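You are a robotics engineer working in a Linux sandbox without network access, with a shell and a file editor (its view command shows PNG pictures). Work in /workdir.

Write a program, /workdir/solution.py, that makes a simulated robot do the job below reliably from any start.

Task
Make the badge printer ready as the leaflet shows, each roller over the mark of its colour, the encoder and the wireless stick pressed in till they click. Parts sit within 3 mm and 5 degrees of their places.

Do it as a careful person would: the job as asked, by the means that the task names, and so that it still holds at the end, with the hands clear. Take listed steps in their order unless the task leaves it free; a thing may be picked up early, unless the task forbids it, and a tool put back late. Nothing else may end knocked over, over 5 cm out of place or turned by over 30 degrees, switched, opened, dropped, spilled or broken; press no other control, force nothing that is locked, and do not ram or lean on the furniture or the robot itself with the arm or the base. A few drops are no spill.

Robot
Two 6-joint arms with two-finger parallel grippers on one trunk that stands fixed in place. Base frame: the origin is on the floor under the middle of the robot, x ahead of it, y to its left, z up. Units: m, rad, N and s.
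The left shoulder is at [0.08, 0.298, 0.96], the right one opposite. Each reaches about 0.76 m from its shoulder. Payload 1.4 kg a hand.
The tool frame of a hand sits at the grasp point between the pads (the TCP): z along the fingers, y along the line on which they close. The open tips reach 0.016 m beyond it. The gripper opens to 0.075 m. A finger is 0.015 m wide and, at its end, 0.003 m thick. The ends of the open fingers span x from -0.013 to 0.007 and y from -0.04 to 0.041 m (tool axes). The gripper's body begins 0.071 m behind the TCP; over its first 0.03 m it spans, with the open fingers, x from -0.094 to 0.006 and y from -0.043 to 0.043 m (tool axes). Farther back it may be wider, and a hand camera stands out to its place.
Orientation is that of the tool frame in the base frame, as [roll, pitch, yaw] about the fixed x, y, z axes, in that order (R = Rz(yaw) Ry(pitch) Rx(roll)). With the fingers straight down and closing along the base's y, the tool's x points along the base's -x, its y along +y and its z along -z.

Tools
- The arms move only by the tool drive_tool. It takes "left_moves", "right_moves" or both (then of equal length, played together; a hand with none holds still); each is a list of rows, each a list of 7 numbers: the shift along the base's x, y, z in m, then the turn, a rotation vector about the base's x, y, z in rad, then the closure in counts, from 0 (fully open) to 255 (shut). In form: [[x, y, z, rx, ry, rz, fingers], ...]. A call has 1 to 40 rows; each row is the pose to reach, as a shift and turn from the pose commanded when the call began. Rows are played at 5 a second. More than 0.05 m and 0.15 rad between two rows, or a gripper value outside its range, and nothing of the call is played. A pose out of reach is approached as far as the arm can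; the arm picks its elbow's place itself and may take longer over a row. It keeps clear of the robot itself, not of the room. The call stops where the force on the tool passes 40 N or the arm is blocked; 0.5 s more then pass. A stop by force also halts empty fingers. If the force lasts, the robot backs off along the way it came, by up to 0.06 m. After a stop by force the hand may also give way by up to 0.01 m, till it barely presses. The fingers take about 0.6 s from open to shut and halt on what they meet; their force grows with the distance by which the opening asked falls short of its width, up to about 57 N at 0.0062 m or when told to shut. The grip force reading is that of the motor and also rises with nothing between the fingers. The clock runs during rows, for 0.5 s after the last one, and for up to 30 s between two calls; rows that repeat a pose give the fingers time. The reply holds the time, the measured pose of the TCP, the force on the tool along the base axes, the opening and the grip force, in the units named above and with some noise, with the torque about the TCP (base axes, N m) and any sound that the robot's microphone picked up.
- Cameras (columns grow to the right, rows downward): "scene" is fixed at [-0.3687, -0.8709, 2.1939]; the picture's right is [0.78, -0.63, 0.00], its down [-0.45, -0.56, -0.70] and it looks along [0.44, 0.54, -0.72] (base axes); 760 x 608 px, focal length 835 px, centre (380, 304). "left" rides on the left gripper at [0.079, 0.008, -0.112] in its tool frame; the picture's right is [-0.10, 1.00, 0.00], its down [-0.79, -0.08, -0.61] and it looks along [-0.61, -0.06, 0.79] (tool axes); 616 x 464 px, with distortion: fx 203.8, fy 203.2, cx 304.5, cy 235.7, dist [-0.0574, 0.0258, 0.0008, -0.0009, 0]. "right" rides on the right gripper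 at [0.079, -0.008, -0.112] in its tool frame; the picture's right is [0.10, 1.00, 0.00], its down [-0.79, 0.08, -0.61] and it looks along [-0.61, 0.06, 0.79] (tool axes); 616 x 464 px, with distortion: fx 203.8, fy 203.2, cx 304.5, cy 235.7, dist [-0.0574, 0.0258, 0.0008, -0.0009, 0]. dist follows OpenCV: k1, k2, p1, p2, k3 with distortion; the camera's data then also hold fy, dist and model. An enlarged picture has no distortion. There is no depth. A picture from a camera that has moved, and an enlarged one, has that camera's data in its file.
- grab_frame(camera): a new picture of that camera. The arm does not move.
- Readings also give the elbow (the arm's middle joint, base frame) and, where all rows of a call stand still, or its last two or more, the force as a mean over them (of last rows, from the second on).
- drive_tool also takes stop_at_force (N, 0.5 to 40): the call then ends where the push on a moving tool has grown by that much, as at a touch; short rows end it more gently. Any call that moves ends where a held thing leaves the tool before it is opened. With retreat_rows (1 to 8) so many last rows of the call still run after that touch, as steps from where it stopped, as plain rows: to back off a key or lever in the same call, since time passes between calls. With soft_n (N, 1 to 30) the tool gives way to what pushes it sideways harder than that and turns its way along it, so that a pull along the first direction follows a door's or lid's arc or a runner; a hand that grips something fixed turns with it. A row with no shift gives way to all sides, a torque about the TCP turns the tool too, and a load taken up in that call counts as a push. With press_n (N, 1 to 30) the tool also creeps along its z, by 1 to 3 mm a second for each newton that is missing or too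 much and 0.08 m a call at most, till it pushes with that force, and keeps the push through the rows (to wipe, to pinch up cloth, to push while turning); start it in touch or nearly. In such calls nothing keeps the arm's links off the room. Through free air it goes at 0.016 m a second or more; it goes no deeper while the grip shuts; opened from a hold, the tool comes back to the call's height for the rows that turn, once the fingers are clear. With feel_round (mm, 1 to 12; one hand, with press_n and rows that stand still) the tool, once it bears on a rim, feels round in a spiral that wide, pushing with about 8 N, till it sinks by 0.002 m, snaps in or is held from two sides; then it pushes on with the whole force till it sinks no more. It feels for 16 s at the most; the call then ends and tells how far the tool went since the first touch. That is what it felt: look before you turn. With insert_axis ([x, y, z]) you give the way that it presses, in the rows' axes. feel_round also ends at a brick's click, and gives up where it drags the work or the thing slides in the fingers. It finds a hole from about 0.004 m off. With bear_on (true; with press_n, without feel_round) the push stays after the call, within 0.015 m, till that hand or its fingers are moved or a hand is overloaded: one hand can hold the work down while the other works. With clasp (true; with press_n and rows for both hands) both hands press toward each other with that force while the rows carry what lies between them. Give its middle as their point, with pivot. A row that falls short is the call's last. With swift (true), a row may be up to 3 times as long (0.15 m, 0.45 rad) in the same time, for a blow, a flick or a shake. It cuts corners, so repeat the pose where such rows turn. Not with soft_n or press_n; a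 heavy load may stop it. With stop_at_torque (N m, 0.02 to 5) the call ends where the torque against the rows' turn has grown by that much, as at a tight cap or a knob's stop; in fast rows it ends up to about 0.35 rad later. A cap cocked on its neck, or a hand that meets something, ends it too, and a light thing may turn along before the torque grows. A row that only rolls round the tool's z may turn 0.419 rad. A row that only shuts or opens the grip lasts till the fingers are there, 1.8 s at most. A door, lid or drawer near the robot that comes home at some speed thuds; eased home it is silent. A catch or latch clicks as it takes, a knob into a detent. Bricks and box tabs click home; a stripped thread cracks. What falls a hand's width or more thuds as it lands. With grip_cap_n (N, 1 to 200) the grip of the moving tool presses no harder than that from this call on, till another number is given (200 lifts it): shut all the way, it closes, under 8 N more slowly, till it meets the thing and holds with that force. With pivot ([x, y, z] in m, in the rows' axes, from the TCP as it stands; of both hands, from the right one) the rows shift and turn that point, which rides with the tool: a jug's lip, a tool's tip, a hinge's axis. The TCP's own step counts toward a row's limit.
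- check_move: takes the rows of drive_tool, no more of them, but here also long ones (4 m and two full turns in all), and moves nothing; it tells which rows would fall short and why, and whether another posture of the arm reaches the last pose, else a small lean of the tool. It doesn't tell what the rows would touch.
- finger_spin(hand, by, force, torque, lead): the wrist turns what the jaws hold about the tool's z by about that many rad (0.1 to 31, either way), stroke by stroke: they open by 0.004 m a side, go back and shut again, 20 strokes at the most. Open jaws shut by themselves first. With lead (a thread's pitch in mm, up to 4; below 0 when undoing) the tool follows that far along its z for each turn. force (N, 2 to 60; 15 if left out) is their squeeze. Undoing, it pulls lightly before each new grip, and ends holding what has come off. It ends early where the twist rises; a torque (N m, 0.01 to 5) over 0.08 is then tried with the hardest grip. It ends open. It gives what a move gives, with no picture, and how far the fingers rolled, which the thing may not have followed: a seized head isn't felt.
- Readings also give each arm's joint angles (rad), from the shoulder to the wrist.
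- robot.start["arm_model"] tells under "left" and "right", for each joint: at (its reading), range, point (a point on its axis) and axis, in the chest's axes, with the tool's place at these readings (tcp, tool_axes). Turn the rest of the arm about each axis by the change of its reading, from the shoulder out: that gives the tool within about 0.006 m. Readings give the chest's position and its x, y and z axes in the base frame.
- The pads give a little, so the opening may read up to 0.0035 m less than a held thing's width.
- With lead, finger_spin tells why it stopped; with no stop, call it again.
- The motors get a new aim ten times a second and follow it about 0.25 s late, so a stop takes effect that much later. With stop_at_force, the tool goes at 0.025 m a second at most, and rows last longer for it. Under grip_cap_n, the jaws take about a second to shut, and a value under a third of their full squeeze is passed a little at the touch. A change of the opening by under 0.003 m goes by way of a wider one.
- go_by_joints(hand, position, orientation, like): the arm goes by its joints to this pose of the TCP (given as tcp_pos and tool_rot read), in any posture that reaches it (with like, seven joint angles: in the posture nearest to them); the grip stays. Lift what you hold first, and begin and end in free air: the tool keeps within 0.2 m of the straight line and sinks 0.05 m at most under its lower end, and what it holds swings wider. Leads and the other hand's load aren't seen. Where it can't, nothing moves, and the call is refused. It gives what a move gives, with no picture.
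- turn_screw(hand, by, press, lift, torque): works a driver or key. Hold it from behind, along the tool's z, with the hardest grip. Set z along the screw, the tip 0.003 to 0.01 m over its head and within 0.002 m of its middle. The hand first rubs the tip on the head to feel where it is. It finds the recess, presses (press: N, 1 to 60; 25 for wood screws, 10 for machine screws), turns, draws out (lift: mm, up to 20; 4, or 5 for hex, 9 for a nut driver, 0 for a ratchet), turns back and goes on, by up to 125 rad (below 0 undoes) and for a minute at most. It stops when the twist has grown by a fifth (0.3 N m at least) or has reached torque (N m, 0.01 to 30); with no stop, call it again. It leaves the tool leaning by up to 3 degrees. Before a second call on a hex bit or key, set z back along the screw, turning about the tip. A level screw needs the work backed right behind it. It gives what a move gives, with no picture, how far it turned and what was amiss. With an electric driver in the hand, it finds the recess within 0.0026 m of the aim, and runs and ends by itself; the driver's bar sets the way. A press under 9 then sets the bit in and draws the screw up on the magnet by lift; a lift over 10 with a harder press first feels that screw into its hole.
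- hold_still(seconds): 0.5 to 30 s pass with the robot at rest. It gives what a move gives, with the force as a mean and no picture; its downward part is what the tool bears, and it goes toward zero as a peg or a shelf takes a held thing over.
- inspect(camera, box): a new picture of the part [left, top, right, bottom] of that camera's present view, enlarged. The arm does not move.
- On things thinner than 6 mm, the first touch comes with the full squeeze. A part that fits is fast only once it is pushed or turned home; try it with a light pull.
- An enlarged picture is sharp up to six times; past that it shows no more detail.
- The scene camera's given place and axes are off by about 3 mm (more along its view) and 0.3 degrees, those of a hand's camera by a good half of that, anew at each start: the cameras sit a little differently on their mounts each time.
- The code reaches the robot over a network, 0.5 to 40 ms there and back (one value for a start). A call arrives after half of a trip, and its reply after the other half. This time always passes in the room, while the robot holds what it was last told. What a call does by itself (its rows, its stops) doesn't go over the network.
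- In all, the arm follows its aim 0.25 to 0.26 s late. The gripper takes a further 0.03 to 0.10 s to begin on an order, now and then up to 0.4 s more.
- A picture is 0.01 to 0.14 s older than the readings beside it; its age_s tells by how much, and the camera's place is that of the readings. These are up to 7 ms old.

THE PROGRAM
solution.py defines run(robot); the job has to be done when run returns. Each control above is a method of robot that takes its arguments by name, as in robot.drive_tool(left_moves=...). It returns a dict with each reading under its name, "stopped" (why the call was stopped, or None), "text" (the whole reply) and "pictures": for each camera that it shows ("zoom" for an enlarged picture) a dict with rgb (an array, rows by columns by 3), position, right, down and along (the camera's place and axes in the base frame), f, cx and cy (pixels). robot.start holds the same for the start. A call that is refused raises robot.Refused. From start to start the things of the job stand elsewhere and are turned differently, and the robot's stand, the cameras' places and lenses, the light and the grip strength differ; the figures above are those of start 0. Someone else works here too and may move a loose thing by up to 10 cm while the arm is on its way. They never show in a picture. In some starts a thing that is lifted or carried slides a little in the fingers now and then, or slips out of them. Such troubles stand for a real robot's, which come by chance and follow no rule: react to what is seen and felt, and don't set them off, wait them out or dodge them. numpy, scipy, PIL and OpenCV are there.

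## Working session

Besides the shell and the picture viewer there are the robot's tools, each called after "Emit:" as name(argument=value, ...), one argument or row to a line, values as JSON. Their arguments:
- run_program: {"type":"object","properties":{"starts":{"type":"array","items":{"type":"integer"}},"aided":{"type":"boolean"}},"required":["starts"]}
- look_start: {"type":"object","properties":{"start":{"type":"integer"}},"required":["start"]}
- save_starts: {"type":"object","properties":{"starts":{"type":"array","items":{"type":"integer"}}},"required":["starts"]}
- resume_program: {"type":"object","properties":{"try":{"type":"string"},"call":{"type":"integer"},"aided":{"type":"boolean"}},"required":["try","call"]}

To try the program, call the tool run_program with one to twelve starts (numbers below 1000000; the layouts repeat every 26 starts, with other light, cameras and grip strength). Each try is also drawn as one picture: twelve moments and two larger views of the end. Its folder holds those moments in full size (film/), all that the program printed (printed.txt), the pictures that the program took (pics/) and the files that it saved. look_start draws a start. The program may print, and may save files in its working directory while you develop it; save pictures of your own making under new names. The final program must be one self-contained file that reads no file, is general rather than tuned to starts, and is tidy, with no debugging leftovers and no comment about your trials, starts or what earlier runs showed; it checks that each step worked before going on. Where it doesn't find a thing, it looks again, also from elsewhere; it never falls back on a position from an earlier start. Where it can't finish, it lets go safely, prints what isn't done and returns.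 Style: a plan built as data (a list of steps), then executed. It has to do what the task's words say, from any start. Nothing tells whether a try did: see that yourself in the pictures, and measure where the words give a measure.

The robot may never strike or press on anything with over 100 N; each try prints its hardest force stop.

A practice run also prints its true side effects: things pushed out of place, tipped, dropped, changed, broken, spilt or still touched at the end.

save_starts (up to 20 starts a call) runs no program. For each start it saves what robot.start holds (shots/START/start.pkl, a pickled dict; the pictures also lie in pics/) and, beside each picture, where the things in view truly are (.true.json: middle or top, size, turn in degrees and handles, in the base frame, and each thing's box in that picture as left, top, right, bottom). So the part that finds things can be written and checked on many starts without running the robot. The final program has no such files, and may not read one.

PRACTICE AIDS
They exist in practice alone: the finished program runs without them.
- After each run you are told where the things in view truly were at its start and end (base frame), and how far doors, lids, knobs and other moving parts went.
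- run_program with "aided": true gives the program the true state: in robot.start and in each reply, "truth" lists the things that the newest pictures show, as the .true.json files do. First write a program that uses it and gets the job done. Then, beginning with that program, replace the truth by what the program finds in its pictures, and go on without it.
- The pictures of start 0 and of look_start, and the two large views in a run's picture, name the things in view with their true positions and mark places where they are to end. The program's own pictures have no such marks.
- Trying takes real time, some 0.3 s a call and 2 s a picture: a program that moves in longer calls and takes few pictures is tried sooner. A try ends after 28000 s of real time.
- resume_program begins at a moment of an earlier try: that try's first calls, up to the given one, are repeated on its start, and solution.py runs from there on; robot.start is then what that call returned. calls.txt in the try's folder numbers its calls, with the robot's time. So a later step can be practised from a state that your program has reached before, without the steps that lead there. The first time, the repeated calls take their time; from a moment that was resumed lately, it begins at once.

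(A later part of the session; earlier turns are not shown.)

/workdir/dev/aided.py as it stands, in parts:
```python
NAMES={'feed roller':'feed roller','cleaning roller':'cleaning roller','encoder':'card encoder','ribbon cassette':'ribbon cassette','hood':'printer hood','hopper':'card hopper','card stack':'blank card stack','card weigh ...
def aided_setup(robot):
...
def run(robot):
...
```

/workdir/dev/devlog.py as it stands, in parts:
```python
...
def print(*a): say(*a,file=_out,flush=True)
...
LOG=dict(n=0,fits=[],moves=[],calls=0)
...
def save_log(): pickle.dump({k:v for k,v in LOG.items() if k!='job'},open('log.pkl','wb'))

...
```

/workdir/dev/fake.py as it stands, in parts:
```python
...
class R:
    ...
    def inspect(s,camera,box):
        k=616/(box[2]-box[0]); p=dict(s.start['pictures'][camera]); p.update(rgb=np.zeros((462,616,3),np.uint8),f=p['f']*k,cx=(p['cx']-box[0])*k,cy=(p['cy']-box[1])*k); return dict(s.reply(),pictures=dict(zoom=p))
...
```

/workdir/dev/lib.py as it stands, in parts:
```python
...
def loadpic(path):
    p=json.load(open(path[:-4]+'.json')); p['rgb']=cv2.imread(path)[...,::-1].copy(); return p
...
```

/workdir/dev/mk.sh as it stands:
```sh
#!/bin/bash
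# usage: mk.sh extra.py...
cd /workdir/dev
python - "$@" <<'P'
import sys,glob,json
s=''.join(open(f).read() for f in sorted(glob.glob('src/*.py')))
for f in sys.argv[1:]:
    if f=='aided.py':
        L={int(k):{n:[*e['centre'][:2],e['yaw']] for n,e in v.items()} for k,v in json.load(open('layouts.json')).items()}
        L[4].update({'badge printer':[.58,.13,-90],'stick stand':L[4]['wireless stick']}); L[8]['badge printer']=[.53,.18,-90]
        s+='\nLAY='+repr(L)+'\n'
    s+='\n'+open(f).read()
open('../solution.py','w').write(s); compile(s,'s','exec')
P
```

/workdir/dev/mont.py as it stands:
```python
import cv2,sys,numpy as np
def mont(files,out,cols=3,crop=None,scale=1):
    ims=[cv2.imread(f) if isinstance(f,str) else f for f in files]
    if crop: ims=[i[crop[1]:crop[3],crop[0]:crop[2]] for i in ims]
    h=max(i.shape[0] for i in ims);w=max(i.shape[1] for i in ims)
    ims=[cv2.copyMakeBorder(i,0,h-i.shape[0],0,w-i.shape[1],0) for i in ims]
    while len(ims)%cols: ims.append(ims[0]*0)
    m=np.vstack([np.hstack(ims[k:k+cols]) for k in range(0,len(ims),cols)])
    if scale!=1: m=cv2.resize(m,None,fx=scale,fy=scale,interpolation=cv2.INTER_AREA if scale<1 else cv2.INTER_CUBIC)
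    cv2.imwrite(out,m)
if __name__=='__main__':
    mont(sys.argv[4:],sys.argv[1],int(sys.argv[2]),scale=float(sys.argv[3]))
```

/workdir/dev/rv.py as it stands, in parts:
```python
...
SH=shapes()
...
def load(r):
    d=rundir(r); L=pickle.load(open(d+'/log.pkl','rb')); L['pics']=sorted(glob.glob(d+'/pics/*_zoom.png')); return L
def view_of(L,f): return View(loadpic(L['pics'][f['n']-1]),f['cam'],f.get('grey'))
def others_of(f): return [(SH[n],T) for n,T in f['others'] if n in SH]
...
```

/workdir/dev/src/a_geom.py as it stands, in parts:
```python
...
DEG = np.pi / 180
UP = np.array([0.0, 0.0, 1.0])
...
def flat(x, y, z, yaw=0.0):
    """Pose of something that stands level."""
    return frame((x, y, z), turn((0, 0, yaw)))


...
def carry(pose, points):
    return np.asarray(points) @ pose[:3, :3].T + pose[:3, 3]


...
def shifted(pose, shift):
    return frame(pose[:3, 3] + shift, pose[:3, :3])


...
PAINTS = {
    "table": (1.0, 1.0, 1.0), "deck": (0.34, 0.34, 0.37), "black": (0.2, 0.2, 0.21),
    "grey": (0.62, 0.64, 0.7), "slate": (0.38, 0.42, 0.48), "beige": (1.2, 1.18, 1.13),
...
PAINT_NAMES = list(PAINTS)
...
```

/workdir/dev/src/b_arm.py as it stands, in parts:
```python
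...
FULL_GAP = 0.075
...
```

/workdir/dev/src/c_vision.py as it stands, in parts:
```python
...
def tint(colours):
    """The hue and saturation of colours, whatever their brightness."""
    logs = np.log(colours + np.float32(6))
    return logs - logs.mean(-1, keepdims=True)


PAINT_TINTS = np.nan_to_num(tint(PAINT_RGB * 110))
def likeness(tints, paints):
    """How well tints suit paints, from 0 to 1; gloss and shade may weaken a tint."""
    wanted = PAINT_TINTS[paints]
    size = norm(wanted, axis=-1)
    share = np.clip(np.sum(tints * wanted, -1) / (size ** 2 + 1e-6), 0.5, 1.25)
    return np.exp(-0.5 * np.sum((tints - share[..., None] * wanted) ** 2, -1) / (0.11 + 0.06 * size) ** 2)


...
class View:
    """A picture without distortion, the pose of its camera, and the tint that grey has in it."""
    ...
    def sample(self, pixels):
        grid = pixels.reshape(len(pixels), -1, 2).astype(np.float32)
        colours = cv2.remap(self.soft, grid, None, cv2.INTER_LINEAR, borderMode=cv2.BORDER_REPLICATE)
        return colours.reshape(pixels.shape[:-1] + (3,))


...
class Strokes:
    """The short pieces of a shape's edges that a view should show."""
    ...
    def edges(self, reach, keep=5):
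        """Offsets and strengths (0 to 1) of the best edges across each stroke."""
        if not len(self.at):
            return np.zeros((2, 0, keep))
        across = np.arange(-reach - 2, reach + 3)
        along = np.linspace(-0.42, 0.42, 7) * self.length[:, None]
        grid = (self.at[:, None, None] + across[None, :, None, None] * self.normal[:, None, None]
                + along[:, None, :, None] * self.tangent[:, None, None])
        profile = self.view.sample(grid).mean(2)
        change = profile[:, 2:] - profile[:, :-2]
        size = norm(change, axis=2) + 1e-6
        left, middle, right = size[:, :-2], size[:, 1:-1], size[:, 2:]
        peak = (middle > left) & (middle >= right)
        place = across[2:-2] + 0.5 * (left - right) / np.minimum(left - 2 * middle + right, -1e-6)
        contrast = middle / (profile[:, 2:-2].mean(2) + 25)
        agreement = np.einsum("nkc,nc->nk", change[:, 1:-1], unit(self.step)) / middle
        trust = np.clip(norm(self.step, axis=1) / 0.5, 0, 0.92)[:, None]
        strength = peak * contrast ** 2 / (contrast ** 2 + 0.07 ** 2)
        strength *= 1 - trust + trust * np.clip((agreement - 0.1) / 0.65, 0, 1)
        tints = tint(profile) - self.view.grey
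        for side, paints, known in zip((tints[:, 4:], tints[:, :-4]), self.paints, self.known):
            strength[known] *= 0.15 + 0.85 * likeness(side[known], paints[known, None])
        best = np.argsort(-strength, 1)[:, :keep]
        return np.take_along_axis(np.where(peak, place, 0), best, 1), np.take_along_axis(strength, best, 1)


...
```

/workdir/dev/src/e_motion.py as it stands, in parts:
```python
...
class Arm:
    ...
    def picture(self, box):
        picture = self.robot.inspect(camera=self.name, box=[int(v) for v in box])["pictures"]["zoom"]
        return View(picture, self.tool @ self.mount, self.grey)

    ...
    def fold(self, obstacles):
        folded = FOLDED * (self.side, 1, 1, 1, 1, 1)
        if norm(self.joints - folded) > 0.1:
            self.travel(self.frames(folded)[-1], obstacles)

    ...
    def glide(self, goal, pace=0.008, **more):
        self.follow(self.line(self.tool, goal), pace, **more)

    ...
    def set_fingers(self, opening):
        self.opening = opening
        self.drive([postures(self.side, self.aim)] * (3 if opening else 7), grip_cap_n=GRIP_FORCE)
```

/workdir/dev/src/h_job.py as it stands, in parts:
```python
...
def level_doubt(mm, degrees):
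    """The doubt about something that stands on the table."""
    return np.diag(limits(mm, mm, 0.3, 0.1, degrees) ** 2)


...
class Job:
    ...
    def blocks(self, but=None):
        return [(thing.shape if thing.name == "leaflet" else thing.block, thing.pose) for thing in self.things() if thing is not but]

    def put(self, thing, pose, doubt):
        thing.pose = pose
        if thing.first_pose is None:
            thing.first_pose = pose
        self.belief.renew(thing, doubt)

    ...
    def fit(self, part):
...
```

```bash
cd /workdir/dev; cat src/f_plan.py src/h_job.py
```

```text
# ---------------------------------------------------------------- choosing grasps

HALF_TURN = spin(2, np.pi)
LIFT = 0.035
DETOUR = 2.5
PICK_SPARES, PLACE_SPARES = (0.018, 0.012, 0.008), (0.009, 0.005, 0.003)


def awkwardness(arm, tools, lift):
    """The cost of the arm's postures at some poses of the tool, and of lifting it from there."""
    cost = np.maximum(strain(arm.joints_for(tools)), strain(arm.joints_for(frame(UP * lift) @ tools)))
    steep, camera_low = -tools[..., 2, 2], -tools[..., 2, 0]
    return np.where(steep > 0.25, cost + 1.5 * (1 - steep) + 2 * np.clip(camera_low - 0.5, 0, None), np.inf)


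class Grasps:
    """Ways to hold a part: the tool's pose in the part's axes, the width held and a cost."""

    def __init__(self, tools, widths, costs):
        self.tools, self.widths, self.costs = np.array(tools), np.array(widths), np.array(costs)

    @classmethod
    def of(cls, part):
        tilts = spin(1, np.arange(-75, 76, 5) * DEG) @ np.diag([-1.0, 1, -1, 1]) @ frame(-PAD)
        return cls(*zip(*[(tool, width, cost) for point, axis, width, bank, cost in part.holds for yaw in (0, np.pi)
                          for tool in frame(point) @ spin(2, yaw + (1 - axis) * np.pi / 2) @ spin(0, bank) @ tilts]))


class Station:
    """A pose at which an arm takes or leaves a part, and what each grasp costs there."""

    def __init__(self, arm, part, grasps, pose, obstacles, spares, lift=LIFT, cost=0.0):
        self.arm, self.grasps, self.pose, self.spares = arm, grasps, pose, spares
        self.obstacles = obstacles + [(part.shape, pose)] * (spares is PICK_SPARES)
        self.costs = cost + awkwardness(arm, pose @ grasps.tools, lift)
        self.gaps = np.zeros(len(self.costs))

    def examine(self, chosen):
        """Adds the cost of crowding to some grasps, and settles how wide their fingers open."""
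        chosen = chosen[self.gaps[chosen] == 0]
        for width in set(self.grasps.widths[chosen]):
            some = chosen[self.grasps.widths[chosen] == width]
            gaps = np.minimum(width + np.array(self.spares), FULL_GAP)
            joints = self.arm.joints_for(self.pose @ self.grasps.tools[some])
            shares = np.array([self.arm.room(joints, gap, self.obstacles) for gap in gaps])
            tried = np.where(shares > 0.25, 4 * (1 - shares) ** 2, np.inf) + 0.15 * np.arange(len(gaps))[:, None]
            self.costs[some] += tried.min(0)
            self.gaps[some] = gaps[tried.argmin(0)]


class Move:
    """One carrying of a part between two stations, with the grasp that suits both best."""

    def __init__(self, source, target, bound=np.inf):
        self.source, self.target, self.arm = source, target, source.arm
        while True:
            costs = source.grasps.costs + source.costs + target.costs
            order = np.argsort(costs)[:20]
            self.index, self.cost = order[0], costs[order[0]]
            if self.cost >= bound:
                self.cost = np.inf
                break
            if source.gaps[self.index] and target.gaps[self.index]:
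                break
            order = order[costs[order] < bound]
            source.examine(order)
            target.examine(order[np.isfinite(source.costs[order])])
        self.grasp, self.width = source.grasps.tools[self.index], source.grasps.widths[self.index]
        self.pick_gap, self.place_gap = source.gaps[self.index], target.gaps[self.index]


def best_move(sources, targets, bound=np.inf):
    best = None
    for source in sources:
        for target in targets:
            if target.arm is source.arm:
                move = Move(source, target, bound)
                if move.cost < bound:
                    best, bound = move, move.cost
    return best


def seat_stations(arms, part, grasps, obstacles):
    """The part at its seat, either way round, or a little above to be let fall into it."""
    return [Station(arm, part, grasps, shifted(part.seat() @ flip, UP * drop), obstacles, PLACE_SPARES,
                    part.guide + 0.012 - drop, 0.3 * rank)
            for rank, drop in enumerate(part.drops) for arm in arms for flip in (np.eye(4), HALF_TURN)]


def free_spots(part, things):
    """Poses on the table, among the things known to stand on it, where a part can be set down."""
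    ground = np.concatenate([carry(thing.first_pose, thing.block.corners)[:, :2] for thing in things])
    hull = cv2.convexHull(ground.astype(np.float32))
    low, high = part.shape.low, part.shape.high
    places = [(x, y) for x in np.arange(ground[:, 0].min(), ground[:, 0].max(), 0.025)
              for y in np.arange(ground[:, 1].min(), ground[:, 1].max(), 0.025)
              if cv2.pointPolygonTest(hull, (x, y), True) > 0.6 * norm(high[:2])]
    poses = np.array([flat(x, y, TABLE - low[2], yaw) for x, y in places for yaw in np.arange(8) * np.pi / 8])
    outline = np.array([(x, y, low[2] + 0.002) for x in np.linspace(low[0], high[0], 5) for y in np.linspace(low[1], high[1], 9)])
    blocks = [(thing.block, shifted(thing.pose, UP)) for thing in things if thing is not part]
    return poses[room(carry_each(poses, outline) + UP, 0.0, 0.018, blocks) >= 1]


def plan_move(part, arms, things):
    """The best move toward the seat: straight there, or to a spot on the table for a new grasp."""
    grasps = Grasps.of(part)
    obstacles = [(thing.shape, thing.pose) for thing in things if thing is not part]
    sources = [Station(arm, part, grasps, part.pose, obstacles, PICK_SPARES) for arm in arms]
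    seats = seat_stations(arms, part, grasps, obstacles)
    best = best_move(sources, seats)
    bound = best.cost if best else np.inf
    if bound < DETOUR + 0.5:
        return best
    return detour(part, grasps, sources, seats, obstacles, free_spots(part, things), bound) or best


def detour(part, grasps, sources, seats, obstacles, spots, bound):
    """The best move to one of some spots from which the part can go on to its seat."""
    def hope(stations):
        least = np.full(len(spots), np.inf)
        for arm in {station.arm for station in stations}:
            own = [station for station in stations if station.arm is arm]
            for station in own:
                station.examine(np.flatnonzero(np.isfinite(station.costs)))
            costs = grasps.costs + np.min([station.costs for station in own], 0)
            for k in np.argsort(costs)[:60]:
                if np.isfinite(costs[k]):
                    least = np.minimum(least, costs[k] + awkwardness(arm, spots @ grasps.tools[k], LIFT))
        return least

    extra = DETOUR + 0.5 * norm(spots[:, :3, 3] - part.pose[:3, 3], axis=1)
    hopes, best = extra + hope(sources) + hope(seats), None
    for n in np.argsort(hopes)[:40]:
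        if hopes[n] >= bound:
            break
        there = best_move(sources, [Station(source.arm, part, grasps, spots[n], obstacles, PLACE_SPARES)
                                    for source in sources], bound - extra[n])
        onward = there and best_move([Station(arm, part, grasps, spots[n], obstacles, PICK_SPARES)
                                      for arm in {seat.arm for seat in seats}], seats, bound - extra[n] - there.cost)
        if onward:
            best, bound = there, extra[n] + there.cost + onward.cost
    return best


# ---------------------------------------------------------------- doing the job

def limits(across, along, height, tilt, yaw):
    return np.array([across * MM, along * MM, height * MM, tilt * DEG, tilt * DEG, yaw * DEG])


def level_doubt(mm, degrees):
    """The doubt about something that stands on the table."""
    return np.diag(limits(mm, mm, 0.3, 0.1, degrees) ** 2)


def grip_doubt(along, across, pitch, other):
    """The doubt about a part between the pads, in the tool's axes."""
    return np.diag(np.r_[np.array([along, across, along]) * MM, np.array([other, pitch, other]) * DEG] ** 2)


JUST_GRIPPED, FIRM, SLID = grip_doubt(1.5, 0.8, 2, 1.2), grip_doubt(0.3, 0.2, 0.5, 0.3), grip_doubt(4, 0.8, 7, 1.2)


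class Job:
    def __init__(self, robot):
        self.robot, self.belief = robot, Belief()
        self.arms = [Arm(robot, name, self.belief) for name in SIDES]
        self.fixtures = make_fixtures()
        self.printer = self.fixtures[0]
        self.parts, self.fitted = make_parts(self.printer), []

    def things(self):
        return [thing for thing in self.fixtures + self.parts if thing.pose is not None]

    def scene(self, but=None):
        return [(thing.shape, thing.pose) for thing in self.things() if thing is not but]

    def blocks(self, but=None):
        return [(thing.shape if thing.name == "leaflet" else thing.block, thing.pose) for thing in self.things() if thing is not but]

    def put(self, thing, pose, doubt):
        thing.pose = pose
        if thing.first_pose is None:
            thing.first_pose = pose
        self.belief.renew(thing, doubt)

    # -- looking

    def observe(self, arm, view, thing):
        """Takes in what a picture from an arm's present pose tells about a thing."""
        view.pose = arm.tool @ arm.mount
        fit = align([view], thing.shape, thing.pose, self.belief.doubt(arm, thing), self.scene(thing) + arm.body())
        seen = fit.quality > 0.35 and fit.count > 6
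        if seen:
            self.belief.learn(arm, thing, fit)
        return seen

    def observe_held(self, arm, view):
        """Measures how a part lies in the fingers; it counts as slid only if that fits clearly better."""
        part, view.pose = arm.held, arm.tool @ arm.mount
        to_part = adjoint(inv(arm.hold) @ frame(PAD))
        firm, slid = (align([view], part.shape, part.pose, to_part @ doubt @ to_part.T, self.scene(part) + arm.body())
                      for doubt in (arm.hold_doubt, SLID))
        fit = slid if slid.quality > firm.quality + 0.08 else firm
        if fit.quality > 0.3:
            arm.hold, arm.hold_doubt = inv(arm.tool) @ fit.pose, FIRM
            arm.correct(0)
        return fit.quality > 0.3

    def look_at(self, arm, part):
        sizes = np.sqrt(np.diag(self.belief.doubt(arm, part))[:3].max())
        view = arm.picture_of(carry(part.pose, part.block.corners), 14 + 3000 * sizes)
        return self.observe(arm, view, part)

    def look_at_seat(self, arm, part):
        around = part.block.corners + np.sign(part.block.corners - part.block.middle) * (0.03, 0.03, 0)
        view = arm.picture_of(np.r_[carry(part.seat(), around), carry(part.pose, part.block.corners)], 6)
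        if arm.held:
            self.observe_held(arm, view)
        for thing in [self.printer] + [other for other in self.fitted if other.shape.high[2] > 0.04]:
            self.observe(arm, view, thing)
        return view

    # -- handling

    def pick(self, part, move):
        arm = move.arm
        for other in self.arms:
            if other is not arm:
                other.fold(self.blocks())
        tips = carry(part.pose @ move.grasp, fingers(0).corners)[:, 2].min()
        clear = carry(part.pose, part.shape.corners)[:, 2].max() - tips + 0.008
        arm.opening = move.pick_gap
        arm.travel(shifted(part.pose @ move.grasp, UP * (clear + 0.035)), self.blocks())
        pads, fine = frame(PAD), limits(2, 1.2, 1.5, 2, 2)
        if not self.look_at(arm, part):
            raise Trouble("it is not where it was")
        arm.glide(shifted(part.pose @ move.grasp, UP * clear))
        if not self.look_at(arm, part):
            raise Trouble("it is not where it was")
        arm.settle(shifted(part.pose @ move.grasp, UP * clear) @ pads, pads, fine * 2)
        arm.glide(part.pose @ move.grasp)
        arm.settle(part.pose @ move.grasp @ pads, pads, fine)
        arm.set_fingers(0)
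        if abs(arm.gap + 0.001 - move.width) > 0.004:
            raise Trouble("the fingers missed it")
        arm.held, arm.hold, arm.hold_doubt = part, inv(move.grasp), JUST_GRIPPED
        arm.glide(shifted(arm.tool, UP * LIFT))

    def line_up(self, arm, part, goal):
        """Brings a part to a pose near its seat, by sight."""
        fine = np.r_[0.45 * part.catch, 0.45 * part.catch, 3 * MM, 2 * DEG, 2 * DEG,
                     np.clip(0.45 * part.catch / norm(part.shape.high[:2]), 0.4 * DEG, 2 * DEG)]
        for _ in range(4):
            self.look_at_seat(arm, part)
            if norm(offset(part.pose, goal()) / fine) < 1.25:
                break
            arm.settle(goal(), arm.hold, fine)

    def lower(self, arm, part, goal, beyond):
        """Lowers a part in short steps until it is down or goes no further; tells the height that is left."""
        while True:
            way = goal[:3, 3] - part.pose[:3, 3]
            step = min(beyond - way[2], 0.009)
            arm.glide(shifted(arm.tool, np.r_[way[:2], -step]), 0.004, free=False)
            height = part.pose[2, 3] - goal[2, 3]
            if height < 0.0015 or -way[2] - height < 0.0012:
                return height

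    def press(self, arm, part):
        arm.heard = ""
        for force in (9, 15, 22, 30):
            arm.glide(shifted(arm.tool, -UP * 0.002), free=False, push=-UP * force)
            if "snap" in arm.heard or "click" in arm.heard:
                return True
        return False

    def insert(self, arm, part, move):
        flip = HALF_TURN if (inv(part.seat()) @ move.target.pose)[0, 0] < 0 else np.eye(4)
        drop = round(move.target.pose[2, 3] - part.seat()[2, 3], 3)

        def goal(height=part.guide + 0.006):
            return shifted(part.seat() @ flip, UP * height)

        arm.travel(goal(part.guide + 0.025) @ inv(arm.hold), self.blocks(part))
        self.look_at_seat(arm, part)
        for _ in range(4):
            arm.glide(goal() @ inv(arm.hold))
            self.line_up(arm, part, goal)
            self.lower(arm, part, goal(drop), 0.002 * (drop < 0.002))
            self.look_at_seat(arm, part)
            height = part.pose[2, 3] - part.seat()[2, 3]
            if part.clicks and height < part.guide - 0.001:
                return self.press(arm, part)
            if height < min(drop + 0.003, part.guide - 0.002):
                return True
            arm.glide(shifted(arm.tool, UP * (part.guide + 0.004 - height)))
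        return False

    def place(self, part, move, seated):
        arm = move.arm
        if seated:
            self.insert(arm, part, move)
            pose = part.seat() @ (HALF_TURN if (inv(part.seat()) @ part.pose)[0, 0] < 0 else np.eye(4))
        else:
            pose = move.target.pose
            arm.travel(shifted(pose, UP * 0.025) @ inv(arm.hold), self.blocks(part))
            self.observe_held(arm, arm.picture_of(carry(part.pose, part.block.corners)))
            arm.glide(shifted(pose, UP * 0.008) @ inv(arm.hold))
            self.lower(arm, part, pose, 0.003)
        arm.set_fingers(move.place_gap)
        arm.held = None
        self.put(part, pose, spread(1.5, 2) if seated else level_doubt(3, 3))
        arm.glide(shifted(arm.tool, UP * 0.04))
        if seated:
            self.observe(arm, self.look_at_seat(arm, part), part)
            self.fitted.append(part)
        else:
            self.look_at(arm, part)

    def fit(self, part):
        for _ in range(3):
            move = plan_move(part, self.arms, self.things())
            if move is None:
                return False
            seated = norm(move.target.pose[:2, 3] - part.seat()[:2, 3]) < 0.002
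            self.pick(part, move)
            self.place(part, move, seated)
            if seated:
                return True
```

```bash
cd /workdir/dev; cat devlog.py aided.py fake.py rv.py t18.py col.py; ls ../runs ../runs/011* | head -60
```

```text
# ======== development only
import pickle, time, traceback
np.set_printoptions(precision=2,suppress=True,linewidth=200)
_out=open('log.txt','w'); say=print
def print(*a): say(*a,file=_out,flush=True)
SC=np.r_[[1/MM]*3,[1/DEG]*3]
LOG=dict(n=0,fits=[],moves=[],calls=0)
def f6(v): return '['+' '.join('%.1f'%x for x in v)+']'
def wrap(cls,name,after):
    old=getattr(cls,name)
    def new(self,*a,**k):
        r=old(self,*a,**k); after(self,r,*a,**k); return r
    setattr(cls,name,new)
def _pic(self,r,box): LOG['n']+=1; r.n=LOG['n']
wrap(Arm,'picture',_pic)
_align=align
def align(views,shape,prior,cov,others=(),**k):
    t0=time.time(); fit=_align(views,shape,prior,cov,others,**k)
    job=LOG['job']; names={id(t.shape):t.name for t in job.fixtures+job.parts}; names[id(HAND_BODY)]='body'
    for g in range(77): names[id(fingers(g))]=g
    nm=names.get(id(shape),'?'); n=getattr(views[0],'n',0)
    if not k.get('rounds'):
        print('    pic%d %s q%.2f n%d d%s sd%s %.1fs'%(n,nm,fit.quality,fit.count,f6(offset(prior,fit.pose)*SC),f6(np.sqrt(np.diag(cov))*SC),time.time()-t0))
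        LOG['fits'].append(dict(n=n,name=nm,cam=views[0].pose,grey=views[0].grey,prior=prior,cov=cov,others=[(names.get(id(s)),T) for s,T in others],pose=fit.pose,q=fit.quality))
    return fit
_follow=Arm.follow
def follow(self,route,pace,push=None,free=True,urge=0.0):
    q0=self.joints.copy(); sag=self.sag.copy(); st=self.sticking.copy(); r=_follow(self,route,pace,push,free,urge)
    T=self.frames(route[-1])[-1]; way=np.sign(route[-1]-route[-2])
    LOG['moves'].append(dict(arm=self.name,q0=q0,want=route[-1],got=self.joints.copy(),motors=self.motors.copy(),way=way,sag=sag,st=st,free=free,pace=pace,held=self.held and self.held.name))
    print('  %s p%d%s dq%s miss%s mm%s F%s gap%.1f t%.0f'%(self.name[0],pace/MM,'' if free else 'c',f6((route[-1]-q0)/DEG),f6((self.joints-route[-1])/DEG),f6((self.tool[:3,3]-T[:3,3])/MM),f6(self.force),self.gap/MM,LOG['time']),
          'REL'+f6(offset(self.held.seat(),self.held.pose)*SC) if self.held and norm(self.held.pose[:2,3]-self.held.seat()[:2,3])<.03 else '')
    return r
Arm.follow=follow
def _take(self,r,reply,*a,**k):
    LOG['calls']+=1; LOG['time']=reply['time']
    x=[l for l in reply['text'].split('\n') if not l.startswith(('left','right','time','chest'))]
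    if x or reply['stopped']: print('   !!',reply['stopped'],x)
wrap(Arm,'take_in',_take)
wrap(Arm,'set_fingers',lambda s,r,o: print('  fingers %.1f -> %.1f'%(o/MM,s.gap/MM)))
_plan=plan_move
def plan_move(part,arms,things):
    t0=time.time(); m=_plan(part,arms,things)
    if m is None: print('PLAN',part.name,'none'); return m
    d=lambda st: 'tilt%d q%s'%(np.arccos(-(st.pose@m.grasp)[2,2])/DEG+.5,np.round(m.arm.joints_for(st.pose@m.grasp)/DEG).astype(int))
    print('PLAN',part.name,m.arm.name,'cost%.1f w%d gaps %d %d'%(m.cost,m.width/MM+.5,m.pick_gap/MM,m.place_gap/MM),d(m.source),'->',d(m.target),'to',m.target.pose[:3,3]*1000,'calls',LOG['calls'],'%.1fs'%(time.time()-t0))
    return m
plan_move.__doc__=''
def save_log(): pickle.dump({k:v for k,v in LOG.items() if k!='job'},open('log.pkl','wb'))

def _placed(self,r,part,move,seated):
    if seated:
        T=part.seat()@(HALF_TURN if (inv(part.seat())@part.pose)[0,0]<0 else np.eye(4)); d=offset(T,part.pose)*SC; print('DONE',part.name,f6(d))
        if abs(d[:3]).max()>1.6 or abs(d[4:]).max()>2.5: say('off:',part.name,f6(d))
wrap(Job,'place',_placed)
NAMES={'feed roller':'feed roller','cleaning roller':'cleaning roller','encoder':'card encoder','ribbon cassette':'ribbon cassette','hood':'printer hood','hopper':'card hopper','card stack':'blank card stack','card weight':'card weight','hopper lid':'hopper lid','catcher':'card catcher','wireless stick':'wireless stick','printer':'badge printer','roller rest':'roller rest','stick stand':'stick stand'}
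def aided_setup(robot):
    job=LOG['job']=Job(robot)
    T={t['name']:t for t in robot.start['truth']}
    s=min(LAY,key=lambda s:sum(min(norm(np.array(LAY[s][n][:2])-T[n]['centre'][:2]),.1) for n in T if n in LAY[s])); L=LAY[s]; print('layout',s)
    for t in job.fixtures+job.parts:
        if t.name=='leaflet': job.put(t,job.printer.pose@flat(0.2 if s!=11 else 0.24,0.02,0),level_doubt(20,2)); continue
        c=L[NAMES[t.name]]
        if NAMES[t.name] in T: c=[*T[NAMES[t.name]]['centre'][:2],T[NAMES[t.name]]['yaw']]
        job.put(t,flat(c[0],c[1],{'feed roller':.757,'cleaning roller':.757,'wireless stick':.75}.get(t.name,.74),(c[2]+90)*DEG),level_doubt(3,1))
    LOG['survey']=[]; LOG['layout']=s
    sc=View(robot.start['pictures']['scene']); (u,v),z=sc.project(np.array([0.55,0.1,0.78])); hh=min(max(0.3*sc.f/z,48),300); w=hh*1.25
    u=np.clip(u,w,760-w); v=np.clip(v,hh,608-hh); robot.inspect(camera='scene',box=[int(u-w),int(v-hh),int(u+w),int(v+hh)]); LOG['n']+=1
    for x,z,tilt in ((0.36,1.02,14),(0.49,1.05,35)):
      for arm,y in zip(job.arms,(0.42,-0.14)):
        arm.opening=FULL_GAP if x<.4 else 0
        arm.go_to(frame((x,y,z),hand_rotation(0,tilt*DEG)))
        if x<.4: arm.grey=arm.picture([108,10,508,310]).grey; arm.find_fingers(); arm.set_fingers(0)
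        views=[arm.picture(b) for b in ([50,30,350,255],[266,30,566,255])]
        for view in views:
            job.observe(arm,view,job.printer)
            for p in job.parts:
                if view.holds(view.project(p.pose[:3,3])[0],20): job.observe(arm,view,p)
        LOG['survey']+=[dict(n=v.n,arm=arm.name,cam=arm.tool@arm.mount,tool=arm.tool,grey=arm.grey,motors=arm.motors,mount=arm.mount) for v in views]
        print(arm.name,'errors',f6(arm.errors[:6]*SC),f6(arm.errors[6:12]/DEG))
    LOG['poses']={t.name:t.pose for t in job.things()}
    return job
def run(robot):
    try:
        job=aided_setup(robot)
        for p in job.parts:
            try:
                if not job.fit(p): say('no plan',p.name)
            except Trouble as e:
                print('TROUBLE',e); say('trouble',p.name,e)
                for arm in job.arms:
                    if arm.held: raise
    except Exception: say(traceback.format_exc()[-500:])
    finally: save_log()
# a crude stand-in robot for smoke tests: perfect arms, blank pictures
import sys,pickle,os,numpy as np
os.chdir('/tmp'); g={}; exec(compile(open('/workdir/solution.py').read(),'/workdir/solution.py','exec'),g); globals().update({k:v for k,v in g.items() if not k.startswith('__')})
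class R:
    class Refused(Exception): pass
    def __init__(s,n):
        s.start=pickle.load(open('/workdir/shots/%d/start.pkl'%n,'rb')); import json
        s.start['truth']=json.load(open('/workdir/shots/%d/pics/000_scene.true.json'%n)); 
        if isinstance(s.start['truth'],dict): s.start['truth']=s.start['truth'].get('things',s.start['truth'])
        s.T={h:frame(s.start[h+'_tcp_pos'],from_angles(s.start[h+'_tool_rot'])) for h in SIDES}; s.aim=dict(s.T); s.gap={h:.075 for h in SIDES}; s.t=0
    def reply(s):
        r=dict(time=s.t,stopped=None,text='time')
        for h in SIDES: r.update({h+'_tcp_pos':s.T[h][:3,3].tolist(),h+'_tool_rot':to_angles(s.T[h]),h+'_finger_gap':s.gap[h],h+'_wrist_force':[0,0,0]})
        return r
    def go_by_joints(s,hand,position,orientation): s.T[hand]=s.aim[hand]=frame(position,from_angles(orientation)); return s.reply()
    def hold_still(s,seconds): return s.reply()
    def inspect(s,camera,box):
        k=616/(box[2]-box[0]); p=dict(s.start['pictures'][camera]); p.update(rgb=np.zeros((462,616,3),np.uint8),f=p['f']*k,cx=(p['cx']-box[0])*k,cy=(p['cy']-box[1])*k); return dict(s.reply(),pictures=dict(zoom=p))
    def drive_tool(s,left_moves=None,right_moves=None,**k):
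        h='left' if left_moves else 'right'; rows=np.array(left_moves or right_moves); assert 0<len(rows)<=40
        d=np.diff(np.r_[np.zeros((1,7)),rows],axis=0); assert norm(d[:,:3],axis=1).max()<.05 and norm(d[:,3:6],axis=1).max()<.15,d
        a=s.aim[h]; s.T[h]=s.aim[h]=frame(a[:3,3]+rows[-1,:3],turn(rows[-1,3:6])@a[:3,:3]); s.t+=len(rows)*.2+.5
        s.gap[h]=.075*(1-rows[-1,6]/255) if rows[-1,6]<255 else g.get('WIDTH',0); return s.reply()
g['_align']=lambda views,shape,prior,cov,others=(),**k: Fit(prior,np.linalg.inv(spread(.1,.1)),.9,100)
pm=g['plan_move']
def pm2(*a):
    m=pm(*a); g['WIDTH']=m.width if m else 0; return m
g['plan_move']=pm2
g['run'](R(int(sys.argv[1])))
# review of a run: python rv.py RUN pic[:name] ...
from lib import *
def shapes():
    fx=make_fixtures(); S={t.name:t.shape for t in fx+make_parts(fx[0])}; S['body']=HAND_BODY
    for g in range(77): S[g]=fingers(g)
    return S
SH=shapes()
def rundir(r): return sorted(glob.glob('/workdir/runs/%s*'%r))[0]
def load(r):
    d=rundir(r); L=pickle.load(open(d+'/log.pkl','rb')); L['pics']=sorted(glob.glob(d+'/pics/*_zoom.png')); return L
def view_of(L,f): return View(loadpic(L['pics'][f['n']-1]),f['cam'],f.get('grey'))
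def others_of(f): return [(SH[n],T) for n,T in f['others'] if n in SH]
if __name__=='__main__':
    L=load(sys.argv[1]); ims=[]
    for a in sys.argv[2:]:
        n=int(a.rstrip('r')); fs=[f for f in L['fits'] if f['n']==n]
        if not fs or a.endswith('r'): ims.append(cv2.imread(L['pics'][n-1])); continue
        v=view_of(L,fs[0]); im=np.clip(v.rgb[...,::-1]*(200/np.percentile(v.rgb,97)),0,255).astype(np.uint8).copy()
        for i,f in enumerate(fs):
            s=Strokes(View(loadpic(L['pics'][n-1]),f['cam'],f.get('grey')),SH[f['name']],f['pose'],others_of(f))
            for p,t,l in zip(s.at,s.tangent,s.length):
                cv2.line(im,tuple(int(x) for x in (p-t*l*.25)*16),tuple(int(x) for x in (p+t*l*.25)*16),[(0,255,0),(255,0,255),(0,255,255),(255,255,0)][i%4],1,cv2.LINE_AA,4)
        cv2.putText(im,a,(4,16),0,.6,(255,255,255),2); ims.append(im)
    ims=[cv2.resize(i,(616,462)) for i in ims]
    while len(ims)%2 and len(ims)>1: ims.append(ims[0]*0)
    cv2.imwrite('ov.png',np.vstack([np.hstack(ims[i:i+2]) for i in range(0,len(ims),2)]))
from rv import *
SC=np.r_[[1/MM]*3,[1/DEG]*3]
L=load('011'); grey=View(loadpic(L['pics'][1])).grey; print(grey)
for f in L['fits']:
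    if f['n'] in (5,10,22,30,35,41,51,54,62,63,64,66,87,89,90) and f['name']!='hopper':
        v=view_of(L,f); v.grey=grey; ft=align([v],SH[f['name']],f['prior'],f['cov'],others_of(f))
        print(f['n'],f['name'],'%.2f -> %.2f'%(f['q'],ft.quality),offset(f['pose'],ft.pose)*SC)
from rv import *
def tint(rgb):
    l=np.log(np.asarray(rgb,float)+6); return l-l.mean(-1,keepdims=True)
for r in sys.argv[1:]:
  L=load(r); acc={}; seen=set()
  for f in L['fits']:
    if f['q']<0.55 or f['n'] in seen and f['name']=='printer' or not isinstance(f['name'],str): continue
    seen.add(f['n']); v=view_of(L,f)
    px=np.stack(np.meshgrid(np.arange(5,610,9.),np.arange(5,457,9.)),-1).reshape(-1,2); rays=v.rays(px); eye=v.pose[:3,3]
    d,n,p=cast([(SH[f['name']],f['pose'])],eye,rays); d2,_,_=cast(others_of(f),eye,rays); c=v.sample(px[:,None])[:,0]
    own=np.isfinite(d)&(d<d2); ground=eye+rays*((TABLE-eye[2])/np.minimum(rays[:,2],-1e-3))[:,None]
    tab=~np.isfinite(d)&~np.isfinite(d2)&(ground[:,0]>.3)&(ground[:,0]<.65)&(np.abs(ground[:,1]-.15)<.45)
    if tab.sum()<100: continue
    w=np.median(c[tab],0); acc.setdefault(('table',''),[]).append(np.c_[tint(c[tab]),np.log(c[tab].mean(1)/w.mean())])
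    for k in set(p[own]):
        for tag,m in (('top',n[:,2]>.7),('side',n[:,2]<=.7)):
            m=m&own&(p==k)
            if m.sum()>3: acc.setdefault((f['name'][-6:]+':'+PAINT_NAMES[k],tag),[]).append(np.c_[tint(c[m])-tint(w),np.log((c[m].mean(1)+1)/w.mean())])
  for k,a in sorted(acc.items()):
    a=np.concatenate(a); nm=k[0].split(':')[-1]
    if len(a)>40: print(k,len(a),np.median(a,0),'sd',1.48*np.median(abs(a-np.median(a,0)),0),'model',tint(np.array(PAINTS[nm] or (1,1,1))*120))
../runs:
002_start0
004_start0
005_start1
005_start10
005_start12
005_start15
005_start35
005_start44
005_start5
005_start9
006_start13
006_start14
006_start9
007_start9
008_start13
008_start14
009_start0
009_start11
009_start15
009_start16
009_start19
009_start2
009_start3
009_start4
009_start5
009_start6
009_start7
009_start8
010_start16
011_start1

../runs/011_start1:
calls.txt
film
film.png
log.pkl
pics
printed.txt
solution.py
```

View /workdir/start0/pics/000_scene.png

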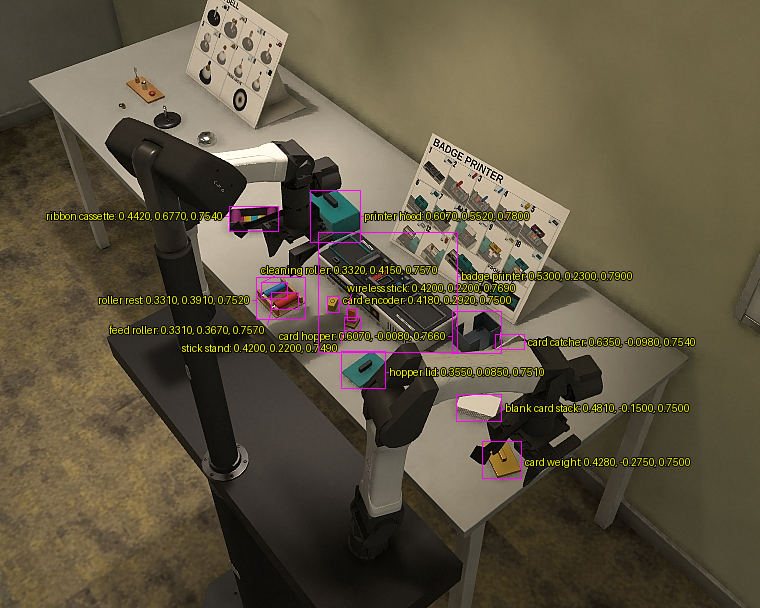

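```bash
cd /workdir/dev; cat lib.py; cat > t19.py <<'E'
from rv import *
np.set_printoptions(precision=2,suppress=True,linewidth=200)
L=load('011'); grey=View(loadpic(L['pics'][1])).grey
acc={}
for f in L['fits'][::2]:
    if f['q']<0.6: continue
    v=view_of(L,f); v.grey=grey
    s=Strokes(v,SH[f['name']],f['pose'],others_of(f))
    if not len(s.at): continue
    for k in (2,3,4):
        for side,sg in ((0,1),(1,-1)):
            along=np.linspace(-.42,.42,7)*s.length[:,None]
            g=s.at[:,None]+sg*k*s.normal[:,None]+along[...,None]*s.tangent[:,None]
            t=tint(v.sample(g).mean(1))-grey
            lk=likeness(t,s.paints[side]); 
            for p in set(s.paints[side][s.known[side]]):
                m=(s.paints[side]==p)&s.known[side]
                acc.setdefault(PAINT_NAMES[p],{}).setdefault(k,[]).append(np.c_[lk[m],t[m]])
for p,d in acc.items():
    a={k:np.concatenate(x) for k,x in d.items()}
    print(p,len(a[2]),[np.percentile(a[k][:,0],[25,50]) for k in a],'med',np.median(a[3][:,1:],0),'sd',1.48*np.median(abs(a[3][:,1:]-np.median(a[3][:,1:],0)),0),'model',PAINT_TINTS[PAINT_NAMES.index(p)])
E
python t19.py
```

```text
import glob,json,pickle,os,sys,time
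_d=os.path.dirname(os.path.abspath(__file__))
for _f in sorted(glob.glob(_d+'/src/*.py')): exec(compile(open(_f).read(),_f,'exec'))
from mont import mont
np.set_printoptions(precision=2,suppress=True,linewidth=170)
def loadpic(path):
    p=json.load(open(path[:-4]+'.json')); p['rgb']=cv2.imread(path)[...,::-1].copy(); return p
def draw(view,items,others=(),k=1,gain=1.0,col=None):
    im=np.clip(view.rgb[...,::-1]*gain,0,255).astype(np.uint8)
    im=cv2.resize(im,None,fx=k,fy=k,interpolation=cv2.INTER_CUBIC)
    for i,(sh,T) in enumerate(items):
        s=Strokes(view,sh,T,[x for j,x in enumerate(items) if j!=i]+list(others))
        for a,t,l in zip(s.at,s.tangent,s.length):
            p=((a-t*l*.25+.5)*k-.5)*16;q=((a+t*l*.25+.5)*k-.5)*16
            cv2.line(im,tuple(int(x) for x in p),tuple(int(x) for x in q),col or [(0,255,0),(255,0,255),(0,255,255),(255,255,0)][i%4],1,cv2.LINE_AA,4)
    return im
black 4955 [array([0.6 , 0.74]), array([0.68, 0.8 ]), array([0.69, 0.83])] med [ 0.03  0.01 -0.04] sd [0.03 0.01 0.05] model [-0.01 -0.01  0.03]
red 101 [array([0.67, 0.85]), array([0.83, 0.97]), array([0.87, 0.97])] med [ 0.69 -0.29 -0.39] sd [0.11 0.03 0.09] model [ 0.8  -0.36 -0.45]
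steel 550 [array([0.92, 0.98]), array([0.92, 0.98]), array([0.91, 0.97])] med [-0. -0.  0.] sd [0.02 0.01 0.02] model [0. 0. 0.]
wood 99 [array([0.93, 0.99]), array([0.93, 0.98]), array([0.89, 0.96])] med [ 0.3   0.05 -0.34] sd [0.08 0.03 0.11] model [ 0.32  0.03 -0.34]
deck 3356 [array([0.55, 0.95]), array([0.81, 0.97]), array([0.91, 0.99])] med [-0.02 -0.01  0.03] sd [0.03 0.01 0.04] model [-0.02 -0.02  0.05]
grey 3729 [array([0.88, 0.97]), array([0.86, 0.96]), array([0.85, 0.93])] med [-0.01 -0.    0.01] sd [0.03 0.01 0.04] model [-0.05 -0.02  0.06]
beige 2712 [array([0.97, 0.99]), array([0.95, 0.97]), array([0.95, 0.97])] med [ 0.05  0.01 -0.06] sd [0.01 0.01 0.02] model [ 0.02  0.01 -0.03]
white 539 [array([0.74, 0.9 ]), array([0.73, 0.88]), array([0.73, 0.87])] med [ 0.03  0.01 -0.04] sd [0.03 0.01 0.04] model [0. 0. 0.]
teal 2025 [array([0.91, 0.99]), array([0.95, 0.99]), array([0.94, 0.98])] med [-0.48  0.24  0.25] sd [0.2  0.08 0.12] model [-0.73  0.34  0.39]
blue 325 [array([0.79, 0.89]), array([0.76, 0.84]), array([0.73, 0.81])] med [-0.71  0.11  0.59] sd [0.11 0.04 0.07] model [-0.68  0.04  0.64]
olive 165 [array([0.84, 0.9 ]), array([0.8 , 0.86]), array([0.77, 0.83])] med [ 0.05  0.07 -0.12] sd [0.02 0.02 0.03] model [-0.01  0.11 -0.1 ]
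slate 1834 [array([0.7 , 0.92]), array([0.69, 0.96]), array([0.68, 0.97])] med [-0.03  0.    0.03] sd [0.05 0.01 0.05] model [-0.1  -0.01  0.11]
yellow 335 [array([0.97, 0.99]), array([0.97, 0.99]), array([0.97, 0.99])] med [ 0.53  0.33 -0.84] sd [0.11 0.09 0.2 ] model [ 0.52  0.34 -0.86]
gold 17 [array([0.05, 0.91]), array([0.06, 0.9 ]), array([0.07, 0.9 ])] med [ 0.32  0.13 -0.45] sd [0.39 0.18 0.57] model [ 0.49  0.26 -0.75]
orange 16 [array([0.84, 0.93]), array([0.91, 0.98]), array([0.94, 0.98])] med [ 0.75  0.13 -0.89] sd [0.11 0.08 0.19] model [ 0.85  0.19 -1.04]
```

```bash
cd /workdir/dev; python - <<'E'
import re
p='src/c_vision.py'; s=open(p).read()
s=s.replace('''    return np.exp(-0.5 * np.sum((tints - share[..., None] * wanted) ** 2, -1) / (0.11 + 0.06 * size) ** 2)''','''    return 1 / (1 + (norm(tints - share[..., None] * wanted, axis=-1) / (0.26 + 0.1 * size)) ** 4)''')
s=s.replace('''        tints = tint(profile) - self.view.grey
        for side, paints, known in zip((tints[:, 4:], tints[:, :-4]), self.paints, self.known):
''','''        tints = np.pad(tint(profile) - self.view.grey, ((0, 0), (1, 1), (0, 0)), "edge")
        for side, paints, known in zip((tints[:, 6:], tints[:, :-6]), self.paints, self.known):
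''')
s=s.replace('"black": (0.2, 0.2, 0.21)','"black": (0.21, 0.205, 0.2)')
open(p,'w').write(s)
E
python t18.py
```

```text
[ 0.08  0.02 -0.1 ]
5 feed roller 0.21 -> 0.13 [-2.66 -0.05 -0.37 -0.03  0.08 -0.09]
10 cleaning roller 0.71 -> 0.67 [ 0.01  0.    0.01 -0.    0.05  0.03]
10 printer 0.66 -> 0.64 [ 0.   -0.    0.01  0.   -0.    0.  ]
22 encoder 0.68 -> 0.63 [ 0.01 -0.01  0.03  0.01  0.   -0.02]
22 printer 0.57 -> 0.54 [-0.   -0.   -0.    0.   -0.    0.01]
30 hood 0.57 -> 0.52 [ 0.01 -0.   -0.01 -0.   -0.02 -0.01]
30 printer 0.67 -> 0.63 [ 0.   -0.01 -0.01 -0.    0.    0.  ]
35 hood 0.63 -> 0.61 [-0.05  0.02 -0.01  0.05  0.03  0.08]
35 printer 0.65 -> 0.61 [ 0.02  0.01 -0.02 -0.01 -0.02 -0.  ]
41 printer 0.69 -> 0.66 [ 0.1  -0.05 -0.05 -0.04 -0.04 -0.02]
51 card stack 0.60 -> 0.59 [-0.   -0.   -0.   -0.    0.01  0.  ]
51 printer 0.52 -> 0.49 [-0.01  0.    0.03  0.   -0.01  0.  ]
54 card stack 0.59 -> 0.56 [ 0.    0.01  0.01  0.02 -0.   -0.  ]
54 printer 0.75 -> 0.72 [-0.  0. -0.  0.  0.  0.]
62 card weight 0.51 -> 0.46 [-0.02 -0.    0.02  0.01  0.03  0.02]
62 printer 0.76 -> 0.75 [ 0. -0. -0. -0.  0. -0.]
63 card weight 0.52 -> 0.42 [ 4.7   0.33 -0.94  0.45  6.46  0.8 ]
63 printer 0.72 -> 0.71 [ 0.  0.  0.  0. -0. -0.]
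64 card weight 0.46 -> 0.34 [-0.34  0.23 -1.13  0.41  2.67  0.45]
64 printer 0.76 -> 0.74 [ 0.   -0.   -0.01  0.    0.   -0.  ]
66 card weight 0.49 -> 0.38 [-0.1  -0.03  0.09 -0.01  0.06  0.03]
66 printer 0.77 -> 0.76 [ 0.    0.    0.01  0.   -0.   -0.  ]
87 wireless stick 0.54 -> 0.48 [-0.01  0.05  0.07  0.06 -0.04 -0.07]
87 printer 0.55 -> 0.52 [-0.   -0.02  0.04 -0.01  0.   -0.  ]
89 wireless stick 0.40 -> 0.33 [-0.01  0.05 -0.05 -0.04 -0.06 -0.08]
89 printer 0.57 -> 0.53 [ 0.01  0.   -0.01  0.   -0.    0.  ]
90 printer 0.59 -> 0.55 [ 0.02 -0.    0.01 -0.    0.    0.01]
90 wireless stick 0.85 -> 0.69 [ 0.02 -0.01 -0.   -0.01 -0.04  0.  ]
```

```bash
cd /workdir/dev; sed -i 's/fit.quality > 0.35 and/fit.quality > 0.3 and/; s/if fit.quality > 0.3:$/if fit.quality > 0.27:/; s/return fit.quality > 0.3$/return fit.quality > 0.27/' src/h_job.py; python - <<'E'
p='aided.py'; s=open(p).read()
i=s.index('def run(robot):')
s=s[:i]+'''def run(robot):
    try:
        job=aided_setup(robot)
        for p in job.parts:
          for attempt in range(2):
            try:
                if not job.fit(p): say('no plan',p.name)
                break
            except Trouble as e:
                print('TROUBLE',e); say('trouble',p.name,e,'t%d'%LOG['time'])
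                for arm in job.arms:
                    if arm.held or arm.opening==0:
                        arm.picture([108,10,508,310]); arm.set_fingers(min(arm.gap+.01,FULL_GAP)); arm.held=None
                        arm.glide(shifted(arm.tool,UP*0.05))
                    arm.fold(job.blocks())
                r=robot.inspect(camera='scene',box=[150,100,650,500]); LOG['n']+=1
                t=[t for t in r['truth'] if t['name']==NAMES[p.name]]; say(t and {k:v for k,v in t[0].items() if k in ('centre','yaw','size','tilt')})
                if not t or abs(t[0]['centre'][2]-carry(p.first_pose,p.shape.middle)[2])>.003: break
                job.put(p,flat(*t[0]['centre'][:2],p.first_pose[2,3],(t[0]['yaw']+90)*DEG),level_doubt(3,1))
    except Exception: say(traceback.format_exc()[-500:])
    finally: save_log()
'''
open(p,'w').write(s)
E
grep -n "quality >" src/h_job.py; ./mk.sh devlog.py aided.py; python fake.py 1; tail -3 /tmp/log.txt; head -c 600 ../shots/2/pics/000_scene.true.json
```

```text
51:        seen = fit.quality > 0.3 and fit.count > 6
62:        fit = slid if slid.quality > firm.quality + 0.08 else firm
63:        if fit.quality > 0.27:
66:        return fit.quality > 0.27
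    pic111 hopper q0.90 n100 d[0.0 0.0 0.0 0.0 0.0 0.0] sd[0.3 0.2 0.3 0.1 0.1 0.1] 0.0s
    pic111 wireless stick q0.90 n100 d[0.0 0.0 0.0 0.0 0.0 0.0] sd[1.6 1.6 1.5 2.0 2.0 2.0] 0.0s
DONE wireless stick [0.0 -0.0 0.0 0.0 0.0 0.0]
{"time_s": 0.0, "things": [{"name": "feed roller", "centre": [0.443, 0.209, 0.757], "size": [0.022, 0.076, 0.022], "yaw": -85.0, "tilt": 13, "foot_top_z": [0.744, 0.77], "box": [319, 212, 352, 235]}, {"name": "cleaning roller", "centre": [0.439, 0.257, 0.757], "size": [0.016, 0.076, 0.016], "yaw": -85.0, "tilt": 12, "foot_top_z": [0.747, 0.766], "box": [305, 198, 338, 218]}, {"name": "ribbon cassette", "centre": [0.437, 0.389, 0.754], "size": [0.13, 0.058, 0.028], "yaw": -105.0, "tilt": 0, "foot_top_z": [0.74, 0.768], "box": [270, 136, 312, 196]}, {"name": "printer hood", "centre": [0.695, 0.3
```

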